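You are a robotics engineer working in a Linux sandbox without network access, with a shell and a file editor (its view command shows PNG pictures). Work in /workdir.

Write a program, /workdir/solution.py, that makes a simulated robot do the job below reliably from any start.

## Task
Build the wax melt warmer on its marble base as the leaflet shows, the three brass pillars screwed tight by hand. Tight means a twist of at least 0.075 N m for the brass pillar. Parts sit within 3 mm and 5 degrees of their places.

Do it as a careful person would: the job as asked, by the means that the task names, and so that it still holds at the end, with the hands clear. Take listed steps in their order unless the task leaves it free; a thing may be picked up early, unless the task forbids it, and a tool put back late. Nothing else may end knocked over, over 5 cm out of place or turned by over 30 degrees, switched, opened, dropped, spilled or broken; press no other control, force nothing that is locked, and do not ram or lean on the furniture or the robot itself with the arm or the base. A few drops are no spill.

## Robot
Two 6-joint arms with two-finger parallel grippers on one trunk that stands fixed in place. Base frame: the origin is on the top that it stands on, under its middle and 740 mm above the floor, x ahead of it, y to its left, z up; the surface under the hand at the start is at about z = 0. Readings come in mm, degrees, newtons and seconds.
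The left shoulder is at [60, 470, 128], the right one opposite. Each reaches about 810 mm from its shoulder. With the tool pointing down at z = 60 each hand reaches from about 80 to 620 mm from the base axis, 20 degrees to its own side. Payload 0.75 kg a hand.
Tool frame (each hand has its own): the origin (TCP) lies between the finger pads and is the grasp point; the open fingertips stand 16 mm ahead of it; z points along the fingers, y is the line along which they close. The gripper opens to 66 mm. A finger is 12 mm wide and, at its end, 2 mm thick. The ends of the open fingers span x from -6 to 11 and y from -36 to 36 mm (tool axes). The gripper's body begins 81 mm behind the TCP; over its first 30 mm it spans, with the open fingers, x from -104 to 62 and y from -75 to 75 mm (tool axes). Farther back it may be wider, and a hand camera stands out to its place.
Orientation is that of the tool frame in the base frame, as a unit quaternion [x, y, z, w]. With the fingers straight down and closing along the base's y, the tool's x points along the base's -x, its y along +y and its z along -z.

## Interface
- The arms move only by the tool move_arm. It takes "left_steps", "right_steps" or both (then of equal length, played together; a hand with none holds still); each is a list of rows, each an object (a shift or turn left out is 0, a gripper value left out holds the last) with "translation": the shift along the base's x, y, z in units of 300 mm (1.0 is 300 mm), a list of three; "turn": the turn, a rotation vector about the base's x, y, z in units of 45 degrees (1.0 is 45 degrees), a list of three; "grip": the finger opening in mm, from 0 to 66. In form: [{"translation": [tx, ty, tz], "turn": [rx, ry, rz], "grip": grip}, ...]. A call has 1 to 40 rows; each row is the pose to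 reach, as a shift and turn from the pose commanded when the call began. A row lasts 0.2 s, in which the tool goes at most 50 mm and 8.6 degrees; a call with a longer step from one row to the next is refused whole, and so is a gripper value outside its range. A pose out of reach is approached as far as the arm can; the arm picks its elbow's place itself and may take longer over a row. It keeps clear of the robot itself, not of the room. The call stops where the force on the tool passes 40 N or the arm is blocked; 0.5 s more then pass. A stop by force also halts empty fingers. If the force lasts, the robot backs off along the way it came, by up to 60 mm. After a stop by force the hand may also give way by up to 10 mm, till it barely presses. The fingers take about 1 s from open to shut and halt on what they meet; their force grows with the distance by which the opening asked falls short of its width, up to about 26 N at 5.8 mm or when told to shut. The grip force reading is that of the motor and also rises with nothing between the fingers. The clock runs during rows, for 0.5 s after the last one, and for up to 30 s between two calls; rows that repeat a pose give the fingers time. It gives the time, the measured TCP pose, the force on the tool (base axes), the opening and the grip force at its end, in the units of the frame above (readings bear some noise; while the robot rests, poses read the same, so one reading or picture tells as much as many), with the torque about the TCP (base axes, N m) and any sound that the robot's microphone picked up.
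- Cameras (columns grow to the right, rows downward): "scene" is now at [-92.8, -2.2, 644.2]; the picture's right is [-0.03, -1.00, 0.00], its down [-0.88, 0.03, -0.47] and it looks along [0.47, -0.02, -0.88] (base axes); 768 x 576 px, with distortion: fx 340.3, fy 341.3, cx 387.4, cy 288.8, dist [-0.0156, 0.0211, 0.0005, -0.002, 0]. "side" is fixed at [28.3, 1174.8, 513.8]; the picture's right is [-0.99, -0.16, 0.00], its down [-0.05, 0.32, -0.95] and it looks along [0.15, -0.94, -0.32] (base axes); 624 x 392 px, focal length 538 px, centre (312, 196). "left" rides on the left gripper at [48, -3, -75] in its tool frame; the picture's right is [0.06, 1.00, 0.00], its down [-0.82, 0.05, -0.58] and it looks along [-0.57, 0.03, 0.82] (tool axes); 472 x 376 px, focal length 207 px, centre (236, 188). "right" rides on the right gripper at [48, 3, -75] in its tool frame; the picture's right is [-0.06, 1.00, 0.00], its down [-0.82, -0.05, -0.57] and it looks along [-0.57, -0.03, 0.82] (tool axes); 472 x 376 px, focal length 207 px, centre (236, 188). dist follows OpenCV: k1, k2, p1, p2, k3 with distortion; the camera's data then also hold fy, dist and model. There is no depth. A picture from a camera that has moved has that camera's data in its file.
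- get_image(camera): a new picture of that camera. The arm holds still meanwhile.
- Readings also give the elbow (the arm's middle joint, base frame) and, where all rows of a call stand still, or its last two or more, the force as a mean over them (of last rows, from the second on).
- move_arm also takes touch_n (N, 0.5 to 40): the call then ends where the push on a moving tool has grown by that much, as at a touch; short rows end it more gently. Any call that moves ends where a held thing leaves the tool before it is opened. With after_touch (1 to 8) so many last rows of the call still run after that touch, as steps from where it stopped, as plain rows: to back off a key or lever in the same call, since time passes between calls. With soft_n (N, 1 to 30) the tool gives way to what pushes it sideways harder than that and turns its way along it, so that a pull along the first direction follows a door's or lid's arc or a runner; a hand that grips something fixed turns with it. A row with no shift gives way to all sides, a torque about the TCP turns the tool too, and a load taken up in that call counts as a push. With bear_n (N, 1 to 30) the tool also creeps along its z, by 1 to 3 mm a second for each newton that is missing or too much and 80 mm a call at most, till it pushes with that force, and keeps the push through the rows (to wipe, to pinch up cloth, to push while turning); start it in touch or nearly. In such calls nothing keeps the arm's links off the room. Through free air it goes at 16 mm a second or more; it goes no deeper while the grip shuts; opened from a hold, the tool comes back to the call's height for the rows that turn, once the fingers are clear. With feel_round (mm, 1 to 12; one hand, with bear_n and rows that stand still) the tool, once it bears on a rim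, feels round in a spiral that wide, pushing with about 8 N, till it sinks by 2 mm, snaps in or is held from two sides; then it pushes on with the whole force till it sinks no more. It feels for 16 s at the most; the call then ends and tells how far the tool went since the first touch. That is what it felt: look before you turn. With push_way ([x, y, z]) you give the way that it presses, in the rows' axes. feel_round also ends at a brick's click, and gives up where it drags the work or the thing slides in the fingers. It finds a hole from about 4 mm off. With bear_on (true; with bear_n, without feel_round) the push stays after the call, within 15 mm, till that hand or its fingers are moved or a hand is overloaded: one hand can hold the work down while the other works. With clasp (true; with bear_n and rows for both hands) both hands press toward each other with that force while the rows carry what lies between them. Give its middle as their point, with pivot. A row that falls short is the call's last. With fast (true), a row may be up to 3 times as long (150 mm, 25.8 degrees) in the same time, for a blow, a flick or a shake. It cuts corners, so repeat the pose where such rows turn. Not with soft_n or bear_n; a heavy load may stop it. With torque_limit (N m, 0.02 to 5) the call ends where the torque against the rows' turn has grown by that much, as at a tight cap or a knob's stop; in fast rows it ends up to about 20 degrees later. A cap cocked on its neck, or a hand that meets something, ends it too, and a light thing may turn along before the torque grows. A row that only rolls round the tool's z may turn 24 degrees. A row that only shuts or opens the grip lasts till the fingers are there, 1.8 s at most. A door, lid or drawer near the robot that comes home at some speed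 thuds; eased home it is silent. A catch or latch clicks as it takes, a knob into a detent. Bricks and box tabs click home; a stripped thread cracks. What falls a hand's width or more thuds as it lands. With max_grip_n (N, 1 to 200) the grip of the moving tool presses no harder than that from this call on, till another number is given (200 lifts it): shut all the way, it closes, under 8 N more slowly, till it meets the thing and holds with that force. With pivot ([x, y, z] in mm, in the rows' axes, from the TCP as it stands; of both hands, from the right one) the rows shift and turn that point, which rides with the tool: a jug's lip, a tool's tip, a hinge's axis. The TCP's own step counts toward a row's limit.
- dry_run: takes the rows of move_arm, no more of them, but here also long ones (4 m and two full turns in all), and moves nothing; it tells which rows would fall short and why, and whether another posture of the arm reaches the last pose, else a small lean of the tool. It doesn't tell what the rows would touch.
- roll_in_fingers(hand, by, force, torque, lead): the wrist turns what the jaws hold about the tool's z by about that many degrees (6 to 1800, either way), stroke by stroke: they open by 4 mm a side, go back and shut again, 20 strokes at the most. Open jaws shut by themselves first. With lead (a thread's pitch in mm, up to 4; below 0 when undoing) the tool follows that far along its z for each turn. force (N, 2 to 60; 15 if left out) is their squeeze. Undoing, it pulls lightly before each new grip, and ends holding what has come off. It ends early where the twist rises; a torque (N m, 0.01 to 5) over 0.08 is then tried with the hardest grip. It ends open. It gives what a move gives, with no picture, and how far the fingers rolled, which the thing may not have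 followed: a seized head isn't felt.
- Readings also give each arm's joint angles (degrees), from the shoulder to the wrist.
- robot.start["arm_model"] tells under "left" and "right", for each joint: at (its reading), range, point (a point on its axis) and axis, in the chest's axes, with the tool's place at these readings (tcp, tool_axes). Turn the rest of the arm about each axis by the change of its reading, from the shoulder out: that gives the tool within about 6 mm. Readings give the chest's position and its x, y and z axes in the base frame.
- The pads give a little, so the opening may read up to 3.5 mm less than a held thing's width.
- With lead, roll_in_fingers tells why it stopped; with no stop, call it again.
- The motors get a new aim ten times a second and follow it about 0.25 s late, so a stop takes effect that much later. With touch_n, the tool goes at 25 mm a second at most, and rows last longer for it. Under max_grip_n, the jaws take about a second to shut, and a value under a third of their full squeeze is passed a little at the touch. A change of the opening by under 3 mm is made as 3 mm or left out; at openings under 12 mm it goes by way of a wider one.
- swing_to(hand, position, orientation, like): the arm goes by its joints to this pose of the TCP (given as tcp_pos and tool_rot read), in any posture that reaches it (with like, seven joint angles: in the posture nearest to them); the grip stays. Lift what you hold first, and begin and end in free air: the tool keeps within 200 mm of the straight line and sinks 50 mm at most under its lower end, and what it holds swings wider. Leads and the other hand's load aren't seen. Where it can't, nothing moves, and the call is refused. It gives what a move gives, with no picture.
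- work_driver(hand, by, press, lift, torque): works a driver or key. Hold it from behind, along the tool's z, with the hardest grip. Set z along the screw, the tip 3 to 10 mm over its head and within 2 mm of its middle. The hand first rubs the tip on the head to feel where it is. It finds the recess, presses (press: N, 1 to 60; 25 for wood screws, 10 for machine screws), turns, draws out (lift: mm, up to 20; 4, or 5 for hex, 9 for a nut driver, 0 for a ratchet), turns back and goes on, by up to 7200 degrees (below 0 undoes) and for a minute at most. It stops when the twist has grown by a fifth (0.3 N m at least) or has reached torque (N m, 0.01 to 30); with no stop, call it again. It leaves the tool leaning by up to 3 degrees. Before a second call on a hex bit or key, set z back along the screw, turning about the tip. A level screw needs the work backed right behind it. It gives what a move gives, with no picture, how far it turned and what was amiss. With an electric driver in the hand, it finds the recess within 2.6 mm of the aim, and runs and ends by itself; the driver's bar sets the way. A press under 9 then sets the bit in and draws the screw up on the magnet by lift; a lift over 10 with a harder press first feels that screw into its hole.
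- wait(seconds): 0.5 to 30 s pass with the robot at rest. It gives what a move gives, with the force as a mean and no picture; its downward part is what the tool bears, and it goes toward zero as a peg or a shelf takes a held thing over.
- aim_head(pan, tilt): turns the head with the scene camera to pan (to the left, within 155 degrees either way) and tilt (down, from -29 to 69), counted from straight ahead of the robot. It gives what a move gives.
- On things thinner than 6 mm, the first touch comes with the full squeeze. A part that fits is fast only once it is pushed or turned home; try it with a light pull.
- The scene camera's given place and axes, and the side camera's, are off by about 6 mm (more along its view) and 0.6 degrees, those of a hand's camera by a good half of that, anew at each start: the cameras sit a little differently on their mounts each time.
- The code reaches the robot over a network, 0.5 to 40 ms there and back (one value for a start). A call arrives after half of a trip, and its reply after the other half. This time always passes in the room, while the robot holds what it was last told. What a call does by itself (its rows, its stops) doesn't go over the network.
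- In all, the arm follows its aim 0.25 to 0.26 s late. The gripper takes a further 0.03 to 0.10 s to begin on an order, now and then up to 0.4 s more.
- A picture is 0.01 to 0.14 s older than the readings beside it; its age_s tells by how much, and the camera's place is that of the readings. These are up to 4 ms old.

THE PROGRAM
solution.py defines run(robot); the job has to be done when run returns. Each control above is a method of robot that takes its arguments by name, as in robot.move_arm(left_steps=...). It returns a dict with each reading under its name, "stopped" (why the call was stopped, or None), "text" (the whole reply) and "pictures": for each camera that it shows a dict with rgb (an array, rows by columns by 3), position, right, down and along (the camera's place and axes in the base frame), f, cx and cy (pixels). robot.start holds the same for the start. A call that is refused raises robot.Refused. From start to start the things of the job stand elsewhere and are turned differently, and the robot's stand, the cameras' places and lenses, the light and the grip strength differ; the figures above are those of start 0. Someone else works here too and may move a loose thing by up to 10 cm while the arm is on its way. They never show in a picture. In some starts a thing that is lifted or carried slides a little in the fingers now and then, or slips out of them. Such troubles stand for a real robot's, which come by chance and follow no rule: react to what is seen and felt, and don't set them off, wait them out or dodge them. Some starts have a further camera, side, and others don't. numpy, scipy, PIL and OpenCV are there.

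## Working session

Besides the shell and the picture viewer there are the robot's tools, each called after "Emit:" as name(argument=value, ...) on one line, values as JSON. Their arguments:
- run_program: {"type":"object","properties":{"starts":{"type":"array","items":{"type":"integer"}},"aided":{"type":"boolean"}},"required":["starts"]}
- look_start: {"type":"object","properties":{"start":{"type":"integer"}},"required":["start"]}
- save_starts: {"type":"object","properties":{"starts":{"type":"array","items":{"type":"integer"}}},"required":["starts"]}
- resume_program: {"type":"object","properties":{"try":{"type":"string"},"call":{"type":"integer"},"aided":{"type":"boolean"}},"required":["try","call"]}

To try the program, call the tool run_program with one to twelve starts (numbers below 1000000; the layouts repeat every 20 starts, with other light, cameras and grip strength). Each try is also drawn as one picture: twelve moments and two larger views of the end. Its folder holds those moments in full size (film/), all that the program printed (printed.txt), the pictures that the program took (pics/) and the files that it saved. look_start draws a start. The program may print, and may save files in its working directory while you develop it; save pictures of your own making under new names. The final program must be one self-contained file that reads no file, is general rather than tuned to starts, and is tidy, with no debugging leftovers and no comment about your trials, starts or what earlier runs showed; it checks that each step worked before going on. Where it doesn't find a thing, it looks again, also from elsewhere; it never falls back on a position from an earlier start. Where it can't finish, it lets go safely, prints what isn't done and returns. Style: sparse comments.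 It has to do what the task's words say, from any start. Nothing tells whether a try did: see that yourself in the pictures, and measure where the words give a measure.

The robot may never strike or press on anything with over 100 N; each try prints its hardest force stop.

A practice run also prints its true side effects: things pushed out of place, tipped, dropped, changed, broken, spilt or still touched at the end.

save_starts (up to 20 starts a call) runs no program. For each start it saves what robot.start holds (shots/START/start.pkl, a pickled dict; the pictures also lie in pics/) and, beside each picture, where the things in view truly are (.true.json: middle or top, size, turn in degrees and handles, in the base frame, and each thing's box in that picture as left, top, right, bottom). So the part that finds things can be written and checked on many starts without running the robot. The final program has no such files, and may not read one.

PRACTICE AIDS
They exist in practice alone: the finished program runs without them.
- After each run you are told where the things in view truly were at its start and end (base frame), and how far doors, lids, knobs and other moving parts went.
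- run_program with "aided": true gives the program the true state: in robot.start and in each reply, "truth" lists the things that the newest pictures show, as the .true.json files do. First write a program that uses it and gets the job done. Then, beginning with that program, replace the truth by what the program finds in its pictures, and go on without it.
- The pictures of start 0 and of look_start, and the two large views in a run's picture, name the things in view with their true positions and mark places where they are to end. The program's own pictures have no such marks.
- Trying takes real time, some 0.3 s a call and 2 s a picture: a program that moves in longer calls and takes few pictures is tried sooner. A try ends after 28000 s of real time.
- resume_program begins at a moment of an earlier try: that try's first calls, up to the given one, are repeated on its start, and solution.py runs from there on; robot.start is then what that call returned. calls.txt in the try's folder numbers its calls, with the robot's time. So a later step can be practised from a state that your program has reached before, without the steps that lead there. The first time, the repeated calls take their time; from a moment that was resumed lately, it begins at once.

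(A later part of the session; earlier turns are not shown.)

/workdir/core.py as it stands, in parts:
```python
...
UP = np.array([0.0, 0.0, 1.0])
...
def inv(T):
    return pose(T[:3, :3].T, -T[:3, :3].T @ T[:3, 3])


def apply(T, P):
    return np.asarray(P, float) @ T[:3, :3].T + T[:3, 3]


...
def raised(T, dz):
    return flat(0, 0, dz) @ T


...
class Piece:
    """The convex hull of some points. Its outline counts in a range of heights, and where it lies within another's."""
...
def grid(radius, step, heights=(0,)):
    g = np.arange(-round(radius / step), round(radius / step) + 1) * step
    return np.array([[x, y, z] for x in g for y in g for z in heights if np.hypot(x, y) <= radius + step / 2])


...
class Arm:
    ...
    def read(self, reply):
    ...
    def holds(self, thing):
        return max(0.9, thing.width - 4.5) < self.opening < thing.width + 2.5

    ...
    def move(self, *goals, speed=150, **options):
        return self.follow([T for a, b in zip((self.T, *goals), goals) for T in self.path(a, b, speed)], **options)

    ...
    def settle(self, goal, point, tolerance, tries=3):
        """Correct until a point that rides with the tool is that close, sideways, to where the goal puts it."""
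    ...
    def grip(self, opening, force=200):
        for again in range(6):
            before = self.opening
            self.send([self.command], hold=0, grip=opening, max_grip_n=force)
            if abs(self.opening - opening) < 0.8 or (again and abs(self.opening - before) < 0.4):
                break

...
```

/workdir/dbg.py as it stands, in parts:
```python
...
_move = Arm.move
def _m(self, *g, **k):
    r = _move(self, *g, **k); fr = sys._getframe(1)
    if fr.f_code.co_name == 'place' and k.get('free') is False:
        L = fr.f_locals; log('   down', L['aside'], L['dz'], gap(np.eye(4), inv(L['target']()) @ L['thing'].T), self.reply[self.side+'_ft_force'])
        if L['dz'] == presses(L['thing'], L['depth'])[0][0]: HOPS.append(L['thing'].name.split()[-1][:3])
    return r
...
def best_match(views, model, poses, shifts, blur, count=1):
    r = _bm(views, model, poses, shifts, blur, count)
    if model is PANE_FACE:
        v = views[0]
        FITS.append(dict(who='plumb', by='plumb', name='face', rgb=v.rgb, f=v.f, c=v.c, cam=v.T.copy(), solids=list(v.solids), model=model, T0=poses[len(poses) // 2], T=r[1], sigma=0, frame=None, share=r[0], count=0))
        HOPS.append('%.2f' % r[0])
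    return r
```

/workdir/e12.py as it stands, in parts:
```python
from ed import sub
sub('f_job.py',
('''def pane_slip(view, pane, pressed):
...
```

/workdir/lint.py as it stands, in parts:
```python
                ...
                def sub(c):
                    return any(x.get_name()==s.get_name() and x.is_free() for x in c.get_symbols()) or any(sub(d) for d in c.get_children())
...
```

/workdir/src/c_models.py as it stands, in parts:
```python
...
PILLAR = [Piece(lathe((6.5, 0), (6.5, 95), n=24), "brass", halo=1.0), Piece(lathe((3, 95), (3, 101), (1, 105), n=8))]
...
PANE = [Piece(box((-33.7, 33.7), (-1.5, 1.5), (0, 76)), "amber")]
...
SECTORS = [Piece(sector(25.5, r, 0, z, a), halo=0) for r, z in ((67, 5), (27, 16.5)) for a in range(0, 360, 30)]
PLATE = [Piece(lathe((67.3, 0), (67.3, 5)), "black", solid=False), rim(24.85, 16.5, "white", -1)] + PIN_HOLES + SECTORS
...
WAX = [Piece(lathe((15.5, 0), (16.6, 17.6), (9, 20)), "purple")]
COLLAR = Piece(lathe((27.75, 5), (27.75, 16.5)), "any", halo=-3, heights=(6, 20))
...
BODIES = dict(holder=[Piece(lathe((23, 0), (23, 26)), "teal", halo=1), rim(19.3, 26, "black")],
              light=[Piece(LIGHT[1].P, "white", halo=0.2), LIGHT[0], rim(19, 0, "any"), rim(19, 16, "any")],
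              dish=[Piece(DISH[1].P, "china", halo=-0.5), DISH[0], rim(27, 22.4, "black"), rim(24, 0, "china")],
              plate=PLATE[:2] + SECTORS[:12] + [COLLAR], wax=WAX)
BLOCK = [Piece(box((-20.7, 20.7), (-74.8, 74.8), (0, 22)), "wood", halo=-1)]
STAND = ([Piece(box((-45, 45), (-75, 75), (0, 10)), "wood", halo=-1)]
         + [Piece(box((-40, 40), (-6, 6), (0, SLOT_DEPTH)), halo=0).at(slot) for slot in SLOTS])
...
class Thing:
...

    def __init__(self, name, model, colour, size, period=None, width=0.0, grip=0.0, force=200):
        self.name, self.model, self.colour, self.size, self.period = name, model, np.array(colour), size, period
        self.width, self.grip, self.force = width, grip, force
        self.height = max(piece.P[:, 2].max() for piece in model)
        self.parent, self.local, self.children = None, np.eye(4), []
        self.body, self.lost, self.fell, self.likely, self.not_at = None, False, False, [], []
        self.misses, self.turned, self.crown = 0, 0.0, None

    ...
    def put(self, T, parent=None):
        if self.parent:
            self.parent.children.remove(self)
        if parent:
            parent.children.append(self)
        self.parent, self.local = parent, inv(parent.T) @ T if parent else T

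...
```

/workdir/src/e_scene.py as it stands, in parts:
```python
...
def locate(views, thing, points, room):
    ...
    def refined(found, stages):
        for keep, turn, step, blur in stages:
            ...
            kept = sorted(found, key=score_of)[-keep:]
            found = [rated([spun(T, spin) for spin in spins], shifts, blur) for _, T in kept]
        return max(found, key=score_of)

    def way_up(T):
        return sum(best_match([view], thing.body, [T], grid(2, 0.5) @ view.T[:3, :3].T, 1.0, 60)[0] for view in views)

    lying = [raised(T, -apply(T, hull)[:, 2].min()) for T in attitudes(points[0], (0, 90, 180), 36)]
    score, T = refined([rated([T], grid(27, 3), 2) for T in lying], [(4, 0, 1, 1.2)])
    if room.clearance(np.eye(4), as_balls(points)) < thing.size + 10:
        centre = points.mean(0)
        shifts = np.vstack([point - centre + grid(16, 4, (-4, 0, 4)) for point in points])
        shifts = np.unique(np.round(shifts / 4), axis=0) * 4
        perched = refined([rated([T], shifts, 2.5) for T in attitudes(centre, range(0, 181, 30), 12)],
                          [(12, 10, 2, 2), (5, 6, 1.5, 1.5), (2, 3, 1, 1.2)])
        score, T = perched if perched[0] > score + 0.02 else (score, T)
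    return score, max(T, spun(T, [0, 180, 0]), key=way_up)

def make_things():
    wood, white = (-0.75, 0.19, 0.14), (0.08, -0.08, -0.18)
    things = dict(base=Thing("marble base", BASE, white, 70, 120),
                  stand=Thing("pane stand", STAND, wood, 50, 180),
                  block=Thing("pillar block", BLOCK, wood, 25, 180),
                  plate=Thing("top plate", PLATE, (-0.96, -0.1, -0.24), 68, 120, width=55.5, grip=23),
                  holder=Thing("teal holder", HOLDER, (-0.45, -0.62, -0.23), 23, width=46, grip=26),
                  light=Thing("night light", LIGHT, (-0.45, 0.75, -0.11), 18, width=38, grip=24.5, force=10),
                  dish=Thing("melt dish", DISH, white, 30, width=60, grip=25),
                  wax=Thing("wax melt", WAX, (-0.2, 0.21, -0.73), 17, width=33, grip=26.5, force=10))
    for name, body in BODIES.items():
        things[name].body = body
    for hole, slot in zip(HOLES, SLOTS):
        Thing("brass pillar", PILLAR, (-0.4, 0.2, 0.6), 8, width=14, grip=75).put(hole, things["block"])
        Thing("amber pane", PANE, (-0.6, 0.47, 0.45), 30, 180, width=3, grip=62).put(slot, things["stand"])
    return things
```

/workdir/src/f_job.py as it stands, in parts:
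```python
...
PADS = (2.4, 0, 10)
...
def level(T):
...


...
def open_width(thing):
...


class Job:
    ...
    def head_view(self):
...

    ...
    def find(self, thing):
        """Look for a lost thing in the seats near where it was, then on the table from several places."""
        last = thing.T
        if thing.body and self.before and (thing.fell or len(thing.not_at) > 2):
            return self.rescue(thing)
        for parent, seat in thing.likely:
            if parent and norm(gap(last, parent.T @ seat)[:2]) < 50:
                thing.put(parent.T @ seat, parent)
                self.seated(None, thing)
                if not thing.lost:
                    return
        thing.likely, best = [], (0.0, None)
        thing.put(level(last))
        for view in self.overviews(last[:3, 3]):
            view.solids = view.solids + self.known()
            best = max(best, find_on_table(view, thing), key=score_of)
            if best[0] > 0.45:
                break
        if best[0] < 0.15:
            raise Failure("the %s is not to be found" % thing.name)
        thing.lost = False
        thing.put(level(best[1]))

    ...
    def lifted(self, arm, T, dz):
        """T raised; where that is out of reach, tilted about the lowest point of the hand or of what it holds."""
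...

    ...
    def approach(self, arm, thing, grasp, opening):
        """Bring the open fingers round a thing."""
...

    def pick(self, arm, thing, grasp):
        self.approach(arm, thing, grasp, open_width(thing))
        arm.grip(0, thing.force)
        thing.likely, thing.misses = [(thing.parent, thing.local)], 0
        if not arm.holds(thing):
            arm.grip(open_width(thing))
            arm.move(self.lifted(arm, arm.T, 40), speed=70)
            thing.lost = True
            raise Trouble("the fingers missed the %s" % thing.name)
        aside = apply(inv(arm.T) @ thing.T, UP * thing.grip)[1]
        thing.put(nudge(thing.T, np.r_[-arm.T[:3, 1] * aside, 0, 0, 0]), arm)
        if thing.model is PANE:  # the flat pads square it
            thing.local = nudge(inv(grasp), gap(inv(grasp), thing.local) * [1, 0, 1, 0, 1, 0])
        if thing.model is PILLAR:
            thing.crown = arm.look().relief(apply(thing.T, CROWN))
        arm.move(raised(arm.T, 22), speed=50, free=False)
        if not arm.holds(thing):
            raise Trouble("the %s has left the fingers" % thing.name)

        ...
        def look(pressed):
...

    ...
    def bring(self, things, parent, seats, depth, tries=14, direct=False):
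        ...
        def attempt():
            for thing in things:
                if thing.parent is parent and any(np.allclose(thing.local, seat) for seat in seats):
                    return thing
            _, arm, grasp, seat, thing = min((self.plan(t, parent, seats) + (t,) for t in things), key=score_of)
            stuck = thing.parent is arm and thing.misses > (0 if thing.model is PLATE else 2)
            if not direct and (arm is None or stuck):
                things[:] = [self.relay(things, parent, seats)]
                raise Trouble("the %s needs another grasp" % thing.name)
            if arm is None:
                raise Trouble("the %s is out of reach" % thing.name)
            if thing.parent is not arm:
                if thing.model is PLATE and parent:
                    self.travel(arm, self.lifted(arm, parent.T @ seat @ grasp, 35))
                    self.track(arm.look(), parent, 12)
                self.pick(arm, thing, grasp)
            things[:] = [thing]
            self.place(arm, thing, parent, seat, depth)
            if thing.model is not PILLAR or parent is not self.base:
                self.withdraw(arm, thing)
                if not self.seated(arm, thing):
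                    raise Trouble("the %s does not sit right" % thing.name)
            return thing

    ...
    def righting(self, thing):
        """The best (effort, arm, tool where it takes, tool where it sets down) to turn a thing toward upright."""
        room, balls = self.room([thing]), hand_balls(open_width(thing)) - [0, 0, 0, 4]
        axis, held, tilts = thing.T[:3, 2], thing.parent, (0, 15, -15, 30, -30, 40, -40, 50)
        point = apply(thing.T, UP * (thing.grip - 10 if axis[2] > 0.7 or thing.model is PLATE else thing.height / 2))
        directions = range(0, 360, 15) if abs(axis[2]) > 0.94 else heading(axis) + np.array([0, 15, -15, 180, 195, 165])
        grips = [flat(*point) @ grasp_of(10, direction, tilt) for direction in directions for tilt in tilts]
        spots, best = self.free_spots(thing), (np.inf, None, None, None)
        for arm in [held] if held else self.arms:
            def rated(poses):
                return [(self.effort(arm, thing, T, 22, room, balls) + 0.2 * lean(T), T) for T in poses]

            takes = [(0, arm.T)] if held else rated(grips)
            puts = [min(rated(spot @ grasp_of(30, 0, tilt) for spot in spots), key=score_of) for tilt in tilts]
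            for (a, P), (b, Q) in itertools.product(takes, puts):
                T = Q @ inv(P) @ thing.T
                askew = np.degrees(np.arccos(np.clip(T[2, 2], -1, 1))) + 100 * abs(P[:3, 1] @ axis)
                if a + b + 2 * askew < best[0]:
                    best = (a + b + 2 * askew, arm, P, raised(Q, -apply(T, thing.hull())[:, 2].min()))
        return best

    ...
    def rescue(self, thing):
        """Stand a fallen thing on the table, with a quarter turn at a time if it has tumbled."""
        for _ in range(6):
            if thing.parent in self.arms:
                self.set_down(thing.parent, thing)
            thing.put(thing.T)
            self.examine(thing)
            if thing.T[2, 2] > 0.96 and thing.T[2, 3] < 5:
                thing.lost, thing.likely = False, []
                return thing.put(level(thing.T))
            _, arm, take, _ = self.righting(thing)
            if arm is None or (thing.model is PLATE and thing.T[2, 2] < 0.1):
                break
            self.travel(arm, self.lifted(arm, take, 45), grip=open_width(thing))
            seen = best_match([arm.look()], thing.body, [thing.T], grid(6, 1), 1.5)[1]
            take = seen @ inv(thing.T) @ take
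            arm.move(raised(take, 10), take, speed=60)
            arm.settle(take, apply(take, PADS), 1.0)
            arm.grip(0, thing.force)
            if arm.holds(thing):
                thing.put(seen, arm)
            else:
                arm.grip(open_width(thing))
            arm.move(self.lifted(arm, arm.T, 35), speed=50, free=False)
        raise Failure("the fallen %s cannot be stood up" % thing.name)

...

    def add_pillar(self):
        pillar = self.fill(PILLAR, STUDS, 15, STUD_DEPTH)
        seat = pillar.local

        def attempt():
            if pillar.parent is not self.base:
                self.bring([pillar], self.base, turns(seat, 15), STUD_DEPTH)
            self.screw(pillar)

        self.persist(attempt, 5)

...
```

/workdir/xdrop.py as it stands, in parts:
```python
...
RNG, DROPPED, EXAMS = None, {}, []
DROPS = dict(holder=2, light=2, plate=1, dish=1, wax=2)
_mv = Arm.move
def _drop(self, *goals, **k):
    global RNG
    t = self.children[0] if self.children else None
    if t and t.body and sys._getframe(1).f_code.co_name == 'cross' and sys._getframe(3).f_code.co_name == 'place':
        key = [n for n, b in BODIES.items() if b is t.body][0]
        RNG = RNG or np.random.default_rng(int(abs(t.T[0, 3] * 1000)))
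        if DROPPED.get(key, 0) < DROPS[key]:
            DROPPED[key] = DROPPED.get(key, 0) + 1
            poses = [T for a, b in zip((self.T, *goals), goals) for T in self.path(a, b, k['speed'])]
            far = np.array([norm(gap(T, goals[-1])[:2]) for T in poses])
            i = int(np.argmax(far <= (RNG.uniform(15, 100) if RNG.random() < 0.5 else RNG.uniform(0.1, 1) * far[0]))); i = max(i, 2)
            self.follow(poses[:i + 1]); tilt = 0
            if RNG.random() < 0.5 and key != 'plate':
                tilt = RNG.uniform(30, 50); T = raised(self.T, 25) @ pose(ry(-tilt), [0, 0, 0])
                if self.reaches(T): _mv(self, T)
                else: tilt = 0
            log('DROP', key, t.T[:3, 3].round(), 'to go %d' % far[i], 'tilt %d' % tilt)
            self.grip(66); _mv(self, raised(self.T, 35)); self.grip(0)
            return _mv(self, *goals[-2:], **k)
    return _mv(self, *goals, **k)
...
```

```bash
cd /workdir && cp -r src src_v4 && python3 - <<'E'
from ed import sub
sub('c_models.py',
('''              plate=PLATE[:2] + SECTORS[:12] + [COLLAR], wax=WAX)
''','''              plate=PLATE[:2] + SECTORS[:12] + [COLLAR], wax=WAX)
ROD = [PILLAR[0], Piece(PILLAR[1].P, "brass")]
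'''),
('def __init__(self, name, model, colour, size, period=None, width=0.0, grip=0.0, force=200):','def __init__(self, name, model, colour, size, period=None, width=0.0, grip=0.0, force=200, body=None):'),
('self.width, self.grip, self.force = width, grip, force','self.width, self.grip, self.force, self.body = width, grip, force, body'),
('self.body, self.lost, self.fell, self.likely, self.not_at = None, False, False, [], []','self.lost, self.fell, self.likely, self.not_at = False, False, [], []'))
sub('e_scene.py',
('8, width=14, grip=75).put','8, width=14, grip=75, body=ROD).put'),
('''    score, T = refined([rated([T], grid(27, 3), 2) for T in lying], [(4, 0, 1, 1.2)])
''','''    stages = [(4, 3, 1.5, 1.5), (2, 1, 1, 1.2)] if thing.model is PILLAR else [(4, 0, 1, 1.2)]
    score, T = refined([rated([T], grid(27, 3), 2) for T in lying], stages)
'''))
sub('f_job.py',
('''        last = thing.T
        if thing.body and self.before and (thing.fell or len(thing.not_at) > 2):
            return self.rescue(thing)
        for parent, seat in thing.likely:
''','''        last, tumbled = thing.T, thing.body and self.before and (thing.fell or len(thing.not_at) > 2)
        for parent, seat in thing.likely if thing.model is PILLAR or not tumbled else ():
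'''),
('''        thing.likely, best = [], (0.0, None)
        thing.put(level(last))
''','''        if tumbled:
            return self.rescue(thing)
        thing.likely, best = [], (0.0, None)
        thing.put(level(last))
'''),
('''    def pick(self, arm, thing, grasp):
        self.approach(arm, thing, grasp, open_width(thing))
''','''    def pick(self, arm, thing, grasp):
        """Shut the fingers on the thing that lies between them, and lift it."""
'''),
('if thing.model is PANE:  # the flat pads square it','if thing.model in (PANE, PILLAR):  # the flat pads square it'),
('''                self.pick(arm, thing, grasp)
''','''                self.approach(arm, thing, grasp, open_width(thing))
                self.pick(arm, thing, grasp)
'''),
('''        point = apply(thing.T, UP * (thing.grip - 10 if axis[2] > 0.7 or thing.model is PLATE else thing.height / 2))
''','''        as_usual = axis[2] > 0.7 or thing.model in (PLATE, PILLAR)
        point = apply(thing.T, UP * (thing.grip - 10 if as_usual else thing.height / 2)) - UP * 2 * (thing.model is PILLAR)
'''),
('''        """Stand a fallen thing on the table, with a quarter turn at a time if it has tumbled."""
        for _ in range(6):
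            if thing.parent in self.arms:
''','''        """Stand a fallen thing on the table, with a quarter turn at a time. A pillar is kept in the hand instead."""
        for _ in range(6):
            if thing.parent in self.arms and thing.model is PILLAR:
                thing.lost = False
                return
            if thing.parent in self.arms:
'''),
('''            seen = best_match([arm.look()], thing.body, [thing.T], grid(6, 1), 1.5)[1]
            take = seen @ inv(thing.T) @ take
            arm.move(raised(take, 10), take, speed=60)
            arm.settle(take, apply(take, PADS), 1.0)
            arm.grip(0, thing.force)
            if arm.holds(thing):
                thing.put(seen, arm)
            else:
                arm.grip(open_width(thing))
            arm.move(self.lifted(arm, arm.T, 35), speed=50, free=False)
''','''            grasp = inv(thing.T) @ take
            thing.put(best_match([arm.look()], thing.body, [thing.T], grid(6, 1), 1.5)[1])
            take = thing.T @ grasp
            arm.move(raised(take, 10), take, speed=60)
            arm.settle(take, apply(take, PADS), 1.0)
            self.pick(arm, thing, grasp)
'''),
('''    def add_pillar(self):
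''','''    def add_pillar(self):
        self.before = self.head_view()
'''))
E
python3 - <<'E'
s=open('/workdir/xdrop.py').read()
s=s.replace("key = [n for n, b in BODIES.items() if b is t.body][0]","key = ([n for n, b in BODIES.items() if b is t.body] + ['pillar'])[0]")
s=s.replace("DROPS = dict(holder=2, light=2, plate=1, dish=1, wax=2)","DROPS = dict(holder=0, light=0, plate=0, dish=0, wax=0, pillar=3)\nLAST = 6")
s=s.replace("if RNG.random() < 0.5 and key != 'plate':","if RNG.random() < 0.25 and key not in ('plate', 'pillar'):")
s+='''
_steps = Job.steps
Job.steps = lambda J: _steps(J)[:LAST]
'''
open('/workdir/xdrop.py','w').write(s)
s=open('/workdir/dbg.py').read()
s=s.replace("""    r = _move(self, *g, **k); fr = sys._getframe(1)
""","""    r = _move(self, *g, **k); fr = sys._getframe(1)
    if fr.f_code.co_name == '_drop': fr = fr.f_back
""")
open('/workdir/dbg.py','w').write(s)
E
./build.sh dbg.py xdrop.py; python3 lint.py | grep -v "unused local\|in top"
```

```text
stored never loaded set()
self loads never stored set()
max line 123
```

Emit:
run_program(starts=[0,1,3], aided=true)

```text
start 0: the program crashed; ended at 537 s after 171 calls; force stops 0; side effects: none; picture: runs/045_start0/film.png
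truly, at the start (base frame, mm): marble warmer base middle [308.0, -23.0, 15.0], turned -100.0 degrees; teal tealight holder middle [176.0, 288.0, 13.0], turned 151.0 degrees; red night light middle [179.0, -16.0, 11.0], turned -87.0 degrees; amber pane middle [302.0, 141.0, 48.0], turned -72.0 degrees; amber pane middle [350.0, 157.0, 48.0], turned -72.0 degrees; amber pane middle [397.0, 173.0, 48.0], turned -72.0 degrees; black top plate middle [121.0, -243.0, 9.0], turned -70.0 degrees; white melt dish middle [482.0, -301.0, 11.0], turned -11.0 degrees; purple wax melt middle [301.0, 278.0, 10.0], turned 155.0 degrees; brass pillar middle [286.0, -165.0, 59.0], turned -84.0 degrees; brass pillar middle [336.0, -159.0, 59.0], turned -84.0 degrees; brass pillar middle [386.0, -154.0, 59.0], turned -84.0 degrees; pane stand middle [350.0, 157.0, 12.0], turned -72.0 degrees; warmer leaflet middle [578.0, 63.0, 133.0], turned -94.0 degrees; pillar block middle [336.0, -159.0, 11.0], turned -84.0 degrees; medium mould tube middle [323.0, -430.0, 40.0], turned -90.0 degrees
truly, at the end (base frame, mm): marble warmer base middle [308.0, -23.0, 15.0], turned -100.0 degrees; teal tealight holder middle [308.0, -22.0, 31.0], turned 142.0 degrees; red night light middle [308.0, -22.0, 48.0], turned -97.0 degrees; amber pane middle [302.0, 141.0, 48.0], turned -72.0 degrees; amber pane middle [350.0, 157.0, 48.0], turned -72.0 degrees; amber pane middle [397.0, 173.0, 48.0], turned -72.0 degrees; black top plate middle [121.0, -243.0, 9.0], turned -70.0 degrees; white melt dish middle [482.0, -301.0, 11.0], turned -11.0 degrees; purple wax melt middle [301.0, 278.0, 10.0], turned 155.0 degrees; brass pillar middle [286.0, -165.0, 59.0], turned -75.0 degrees; brass pillar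 middle [355.0, -221.0, 7.0], turned -94.0 degrees; brass pillar middle [386.0, -154.0, 59.0], turned -84.0 degrees; medium mould tube middle [323.0, -430.0, 40.0], turned -90.0 degrees; wide mould tube middle [228.0, -430.0, 31.0], turned -90.0 degrees; slim mould tube middle [418.0, -430.0, 50.0], turned -90.0 degrees; red mould foot middle [323.0, -520.0, 10.0], turned -90.0 degrees
hol lig []
Traceback (most recent call last):
  File "solution.py", line 1757, in run
    step()
    ~~~~^^
  File "solution.py", line 1595, in add_pillar
    pillar = self.fill(PILLAR, STUDS, 15, STUD_DEPTH)
  File "solution.py", line 1591, in fill
    return self.bring(loose, self.base, hardest, depth)
           ~~~~~~~~~~^^^^^^^^^^^^^^^^^^^^^^^^^^^^^^^^^^
  File "solution.py", line 1358, in bring
    return self.persist(attempt, tries)
           ~~~~~~~~~~~~^^^^^^^^^^^^^^^^
  File "solution.py", line 1173, in persist
    self.find(thing)
    ~~~~~~~~~^^^^^^^
  File "solution.py", line 1711, in g
    r = f(self, *a, **k); post(self, r, *a, **k); return r
                          ~~~~^^^^^^^^^^^^^^^^^^
  File "solution.py", line 1744, in <lambda>
    trace(Job, 'find', lambda J, r, thing: say('  FOUND', thing.name, thing.T[:3, 3], thing.parent and thing.parent.name))
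                                                                                                       ^^^^^^^^^^^^^^^^^
AttributeError: 'Arm' object has no attribute 'name'

start 1: the program crashed; ended at 328 s after 128 calls; force stops 0; side effects: none; picture: runs/045_start1/film.png
truly, at the start (base frame, mm): marble warmer base middle [342.0, 120.0, 15.0], turned -88.0 degrees; teal tealight holder middle [336.0, 390.0, 13.0], turned -98.0 degrees; red night light middle [228.0, 211.0, 11.0], turned 175.0 degrees; amber pane middle [306.0, 280.0, 48.0], turned -95.0 degrees; amber pane middle [356.0, 275.0, 48.0], turned -95.0 degrees; amber pane middle [406.0, 271.0, 48.0], turned -95.0 degrees; black top plate middle [402.0, -145.0, 9.0], turned 56.0 degrees; white melt dish middle [484.0, 114.0, 11.0], turned 124.0 degrees; purple wax melt middle [489.0, 210.0, 10.0], turned -167.0 degrees; brass pillar middle [376.0, 8.0, 59.0], turned -98.0 degrees; brass pillar middle [425.0, 1.0, 59.0], turned -98.0 degrees; brass pillar middle [475.0, -6.0, 59.0], turned -98.0 degrees; pillar block middle [425.0, 1.0, 11.0], turned -98.0 degrees; pane stand middle [356.0, 275.0, 12.0], turned -95.0 degrees; medium mould tube middle [373.0, -280.0, 40.0], turned -90.0 degrees; wide mould tube middle [278.0, -280.0, 31.0], turned -90.0 degrees
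truly, at the end (base frame, mm): marble warmer base middle [342.0, 120.0, 15.0], turned -88.0 degrees; teal tealight holder middle [342.0, 120.0, 31.0], turned -96.0 degrees; red night light middle [343.0, 120.0, 48.0], turned 148.0 degrees; amber pane middle [306.0, 280.0, 48.0], turned -95.0 degrees; amber pane middle [356.0, 275.0, 48.0], turned -95.0 degrees; amber pane middle [406.0, 271.0, 48.0], turned -95.0 degrees; black top plate middle [402.0, -145.0, 9.0], turned 56.0 degrees; white melt dish middle [484.0, 114.0, 11.0], turned 124.0 degrees; purple wax melt middle [489.0, 210.0, 10.0], turned -167.0 degrees; brass pillar middle [391.0, -22.0, 27.0], turned -73.0 degrees; brass pillar middle [425.0, 1.0, 59.0], turned -98.0 degrees; brass pillar middle [475.0, -6.0, 59.0], turned -98.0 degrees; yellow mould foot middle [278.0, -370.0, 10.0], turned -90.0 degrees; red mould foot middle [373.0, -370.0, 10.0], turned -90.0 degrees; wide mould tube middle [278.0, -280.0, 31.0], turned -90.0 degrees; medium mould tube middle [373.0, -280.0, 40.0], turned -90.0 degrees
hol lig []
Traceback (most recent call last):
  File "solution.py", line 1757, in run
    step()
    ~~~~^^
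  File "solution.py", line 1595, in add_pillar
    pillar = self.fill(PILLAR, STUDS, 15, STUD_DEPTH)
  File "solution.py", line 1591, in fill
    return self.bring(loose, self.base, hardest, depth)
           ~~~~~~~~~~^^^^^^^^^^^^^^^^^^^^^^^^^^^^^^^^^^
  File "solution.py", line 1358, in bring
    return self.persist(attempt, tries)
           ~~~~~~~~~~~~^^^^^^^^^^^^^^^^
  File "solution.py", line 1173, in persist
    self.find(thing)
    ~~~~~~~~~^^^^^^^
  File "solution.py", line 1711, in g
    r = f(self, *a, **k); post(self, r, *a, **k); return r
                          ~~~~^^^^^^^^^^^^^^^^^^
  File "solution.py", line 1744, in <lambda>
    trace(Job, 'find', lambda J, r, thing: say('  FOUND', thing.name, thing.T[:3, 3], thing.parent and thing.parent.name))
                                                                                                       ^^^^^^^^^^^^^^^^^
AttributeError: 'Arm' object has no attribute 'name'

start 3: the program ran to its end; ended at 1361 s after 411 calls; force stops 1, the hardest at 41 N; side effects: none; picture: runs/045_start3/film.png
truly, at the start (base frame, mm): marble warmer base middle [367.0, 40.0, 15.0], turned 10.0 degrees; teal tealight holder middle [390.0, 436.0, 13.0], turned 77.0 degrees; red night light middle [199.0, 130.0, 11.0], turned -129.0 degrees; amber pane middle [281.0, 202.0, 48.0], turned -89.0 degrees; amber pane middle [331.0, 203.0, 48.0], turned -89.0 degrees; amber pane middle [381.0, 204.0, 48.0], turned -89.0 degrees; black top plate middle [156.0, -229.0, 9.0], turned -171.0 degrees; white melt dish middle [345.0, -251.0, 11.0], turned -130.0 degrees; purple wax melt middle [339.0, 291.0, 10.0], turned 91.0 degrees; brass pillar middle [275.0, -125.0, 59.0], turned -91.0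 degrees; brass pillar middle [325.0, -126.0, 59.0], turned -91.0 degrees; brass pillar middle [375.0, -127.0, 59.0], turned -91.0 degrees; pillar block middle [325.0, -126.0, 11.0], turned -91.0 degrees; pane stand middle [331.0, 203.0, 12.0], turned -89.0 degrees; warmer leaflet middle [600.0, 34.0, 133.0], turned -89.0 degrees; medium mould tube middle [323.0, -380.0, 40.0], turned -90.0 degrees
truly, at the end (base frame, mm): marble warmer base middle [363.0, 46.0, 15.0], turned -7.0 degrees; teal tealight holder middle [363.0, 46.0, 31.0], turned 14.0 degrees; red night light middle [362.0, 45.0, 48.0], turned -117.0 degrees; amber pane middle [281.0, 202.0, 48.0], turned -89.0 degrees; amber pane middle [331.0, 203.0, 48.0], turned -89.0 degrees; amber pane middle [381.0, 204.0, 48.0], turned -89.0 degrees; black top plate middle [156.0, -229.0, 9.0], turned -171.0 degrees; white melt dish middle [345.0, -251.0, 11.0], turned -130.0 degrees; purple wax melt middle [339.0, 291.0, 10.0], turned 91.0 degrees; brass pillar middle [358.0, 79.0, 71.0], turned -99.0 degrees; brass pillar middle [325.0, -126.0, 59.0], turned -91.0 degrees; brass pillar middle [375.0, -127.0, 59.0], turned -91.0 degrees; medium mould tube middle [323.0, -380.0, 40.0], turned -90.0 degrees; red mould foot middle [323.0, -470.0, 10.0], turned -90.0 degrees; wide mould tube middle [228.0, -380.0, 31.0], turned -90.0 degrees; yellow mould foot middle [228.0, -470.0, 10.0], turned -90.0 degrees
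  TROUBLE t439 c165 f87 stopped in row 8 (left hand): the force on the tool passed its limit at 41 N (the readings are from after the  32.0 [398.1  62.5 110.3]
FAILURE pillar 1 screwed tight the fingers missed the brass pillar
hol lig lig []
```

```bash
cd /workdir && ls && diff -u src_v4/f_job.py src/f_job.py; for f in a_kin b_vision c_models d_arm e_scene; do diff -u src_v4/$f.py src/$f.py; done
```

```text
base_fit.pkl
build.sh
core.py
core_v2.py
dbg.py
dev.py
e1.py
e10.py
e11.py
e12.py
e2.py
e3.py
e4.py
e5.py
e6.py
e7.py
e8.py
e9.py
ed.py
exp_flip.py
geo.py
geo_base.py
geo_fing.py
kinfit.py
lint.py
log.txt
mont.py
old
panes.pkl
pics
round.pkl
runs
shots
solution.py
src
src_v1
src_v2
src_v3
src_v4
start0
t1.py
t10.py
t11.py
t12.py
t13.py
t14.py
t15.py
t16.py
t17.py
t18.py
t19.py
t2.py
t20.py
t21.py
t22.py
t23.py
t24.py
t25.py
t26.py
t27.py
t28.py
t29.py
t3.py
t30.py
t31.py
t32.py
t33.py
t34.py
t35.py
t36.py
t37.py
t38.py
t39.py
t4.py
t40.py
t41.py
t42.py
t43.py
t44.py
t45.py
t46.py
t47.py
t48.py
t49.py
t5.py
t50.py
t51.py
t52.py
t53.py
t54.py
t55.py
t56.py
t57.py
t58.py
t59.py
t6.py
t60.py
t61.py
t62.py
t63.py
t64.py
t65.py
t66.py
t67.py
t68.py
t69.py
t7.py
t70.py
t71.py
t72.py
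t73.py
t74.py
t75.py
t76.py
t77.py
t78.py
t8.py
t9.py
trk.py
v
v1.py
x.py
x49.py
xdrop.py
xpane.py
xres.py
xt.py
--- src_v4/f_job.py	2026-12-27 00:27:54.444364637 +0000
+++ src/f_job.py	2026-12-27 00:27:54.489520288 +0000
@@ -148,15 +148,15 @@
 
     def find(self, thing):
         """Look for a lost thing in the seats near where it was, then on the table from several places."""
-        last = thing.T
-        if thing.body and self.before and (thing.fell or len(thing.not_at) > 2):
-            return self.rescue(thing)
-        for parent, seat in thing.likely:
+        last, tumbled = thing.T, thing.body and self.before and (thing.fell or len(thing.not_at) > 2)
+        for parent, seat in thing.likely if thing.model is PILLAR or not tumbled else ():
             if parent and norm(gap(last, parent.T @ seat)[:2]) < 50:
                 thing.put(parent.T @ seat, parent)
                 self.seated(None, thing)
                 if not thing.lost:
                     return
+        if tumbled:
+            return self.rescue(thing)
         thing.likely, best = [], (0.0, None)
         thing.put(level(last))
         for view in self.overviews(last[:3, 3]):
@@ -450,7 +450,7 @@
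         arm.move(self.lifted(arm, arm.T, thing.T[2, 3] + thing.height - arm.T[2, 3] + 42), speed=70)
 
     def pick(self, arm, thing, grasp):
-        self.approach(arm, thing, grasp, open_width(thing))
+        """Shut the fingers on the thing that lies between them, and lift it."""
         arm.grip(0, thing.force)
         thing.likely, thing.misses = [(thing.parent, thing.local)], 0
         if not arm.holds(thing):
@@ -460,7 +460,7 @@
             raise Trouble("the fingers missed the %s" % thing.name)
         aside = apply(inv(arm.T) @ thing.T, UP * thing.grip)[1]
         thing.put(nudge(thing.T, np.r_[-arm.T[:3, 1] * aside, 0, 0, 0]), arm)
-        if thing.model is PANE:  # the flat pads square it
+        if thing.model in (PANE, PILLAR):  # the flat pads square it
             thing.local = nudge(inv(grasp), gap(inv(grasp), thing.local) * [1, 0, 1, 0, 1, 0])
         if thing.model is PILLAR:
             thing.crown = arm.look().relief(apply(thing.T, CROWN))
@@ -543,6 +543,7 @@
                 if thing.model is PLATE and parent:
                     self.travel(arm, self.lifted(arm, parent.T @ seat @ grasp, 35))
                     self.track(arm.look(), parent, 12)
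+                self.approach(arm, thing, grasp, open_width(thing))
                 self.pick(arm, thing, grasp)
             things[:] = [thing]
             self.place(arm, thing, parent, seat, depth)
@@ -625,7 +626,8 @@
         """The best (effort, arm, tool where it takes, tool where it sets down) to turn a thing toward upright."""
         room, balls = self.room([thing]), hand_balls(open_width(thing)) - [0, 0, 0, 4]
         axis, held, tilts = thing.T[:3, 2], thing.parent, (0, 15, -15, 30, -30, 40, -40, 50)
-        point = apply(thing.T, UP * (thing.grip - 10 if axis[2] > 0.7 or thing.model is PLATE else thing.height / 2))
+        as_usual = axis[2] > 0.7 or thing.model in (PLATE, PILLAR)
+        point = apply(thing.T, UP * (thing.grip - 10 if as_usual else thing.height / 2)) - UP * 2 * (thing.model is PILLAR)
         directions = range(0, 360, 15) if abs(axis[2]) > 0.94 else heading(axis) + np.array([0, 15, -15, 180, 195, 165])
         grips = [flat(*point) @ grasp_of(10, direction, tilt) for direction in directions for tilt in tilts]
         spots, best = self.free_spots(thing), (np.inf, None, None, None)
@@ -654,8 +656,11 @@
         arm.move(self.lifted(arm, arm.T, 55), speed=60)
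 
     def rescue(self, thing):
-        """Stand a fallen thing on the table, with a quarter turn at a time if it has tumbled."""
+        """Stand a fallen thing on the table, with a quarter turn at a time. A pillar is kept in the hand instead."""
         for _ in range(6):
+            if thing.parent in self.arms and thing.model is PILLAR:
+                thing.lost = False
+                return
             if thing.parent in self.arms:
                 self.set_down(thing.parent, thing)
             thing.put(thing.T)
@@ -667,16 +672,12 @@
             if arm is None or (thing.model is PLATE and thing.T[2, 2] < 0.1):
                 break
             self.travel(arm, self.lifted(arm, take, 45), grip=open_width(thing))
-            seen = best_match([arm.look()], thing.body, [thing.T], grid(6, 1), 1.5)[1]
-            take = seen @ inv(thing.T) @ take
+            grasp = inv(thing.T) @ take
+            thing.put(best_match([arm.look()], thing.body, [thing.T], grid(6, 1), 1.5)[1])
+            take = thing.T @ grasp
             arm.move(raised(take, 10), take, speed=60)
             arm.settle(take, apply(take, PADS), 1.0)
-            arm.grip(0, thing.force)
-            if arm.holds(thing):
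-                thing.put(seen, arm)
-            else:
-                arm.grip(open_width(thing))
-            arm.move(self.lifted(arm, arm.T, 35), speed=50, free=False)
+            self.pick(arm, thing, grasp)
         raise Failure("the fallen %s cannot be stood up" % thing.name)
 
     # -- Screwing --
@@ -788,6 +789,7 @@
         return self.bring(loose, self.base, hardest, depth)
 
     def add_pillar(self):
+        self.before = self.head_view()
         pillar = self.fill(PILLAR, STUDS, 15, STUD_DEPTH)
         seat = pillar.local
 
--- src_v4/c_models.py	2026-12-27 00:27:54.444267163 +0000
+++ src/c_models.py	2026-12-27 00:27:54.488223133 +0000
@@ -44,6 +44,7 @@
               light=[Piece(LIGHT[1].P, "white", halo=0.2), LIGHT[0], rim(19, 0, "any"), rim(19, 16, "any")],
               dish=[Piece(DISH[1].P, "china", halo=-0.5), DISH[0], rim(27, 22.4, "black"), rim(24, 0, "china")],
               plate=PLATE[:2] + SECTORS[:12] + [COLLAR], wax=WAX)
+ROD = [PILLAR[0], Piece(PILLAR[1].P, "brass")]
 BLOCK = [Piece(box((-20.7, 20.7), (-74.8, 74.8), (0, 22)), "wood", halo=-1)]
 STAND = ([Piece(box((-45, 45), (-75, 75), (0, 10)), "wood", halo=-1)]
          + [Piece(box((-40, 40), (-6, 6), (0, SLOT_DEPTH)), halo=0).at(slot) for slot in SLOTS])
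@@ -78,12 +79,12 @@
 class Thing:
     """A thing that stands on the table, sits on another thing or is held by an arm."""
 
-    def __init__(self, name, model, colour, size, period=None, width=0.0, grip=0.0, force=200):
+    def __init__(self, name, model, colour, size, period=None, width=0.0, grip=0.0, force=200, body=None):
         self.name, self.model, self.colour, self.size, self.period = name, model, np.array(colour), size, period
-        self.width, self.grip, self.force = width, grip, force
+        self.width, self.grip, self.force, self.body = width, grip, force, body
         self.height = max(piece.P[:, 2].max() for piece in model)
         self.parent, self.local, self.children = None, np.eye(4), []
-        self.body, self.lost, self.fell, self.likely, self.not_at = None, False, False, [], []
+        self.lost, self.fell, self.likely, self.not_at = False, False, [], []
         self.misses, self.turned, self.crown = 0, 0.0, None
 
     @property
--- src_v4/e_scene.py	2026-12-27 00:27:54.444340620 +0000
+++ src/e_scene.py	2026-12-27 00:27:54.488556220 +0000
@@ -105,7 +105,8 @@
         return sum(best_match([view], thing.body, [T], grid(2, 0.5) @ view.T[:3, :3].T, 1.0, 60)[0] for view in views)
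 
     lying = [raised(T, -apply(T, hull)[:, 2].min()) for T in attitudes(points[0], (0, 90, 180), 36)]
-    score, T = refined([rated([T], grid(27, 3), 2) for T in lying], [(4, 0, 1, 1.2)])
+    stages = [(4, 3, 1.5, 1.5), (2, 1, 1, 1.2)] if thing.model is PILLAR else [(4, 0, 1, 1.2)]
+    score, T = refined([rated([T], grid(27, 3), 2) for T in lying], stages)
     if room.clearance(np.eye(4), as_balls(points)) < thing.size + 10:
         centre = points.mean(0)
         shifts = np.vstack([point - centre + grid(16, 4, (-4, 0, 4)) for point in points])
@@ -129,6 +130,6 @@
     for name, body in BODIES.items():
         things[name].body = body
     for hole, slot in zip(HOLES, SLOTS):
-        Thing("brass pillar", PILLAR, (-0.4, 0.2, 0.6), 8, width=14, grip=75).put(hole, things["block"])
+        Thing("brass pillar", PILLAR, (-0.4, 0.2, 0.6), 8, width=14, grip=75, body=ROD).put(hole, things["block"])
         Thing("amber pane", PANE, (-0.6, 0.47, 0.45), 30, 180, width=3, grip=62).put(slot, things["stand"])
     return things
```

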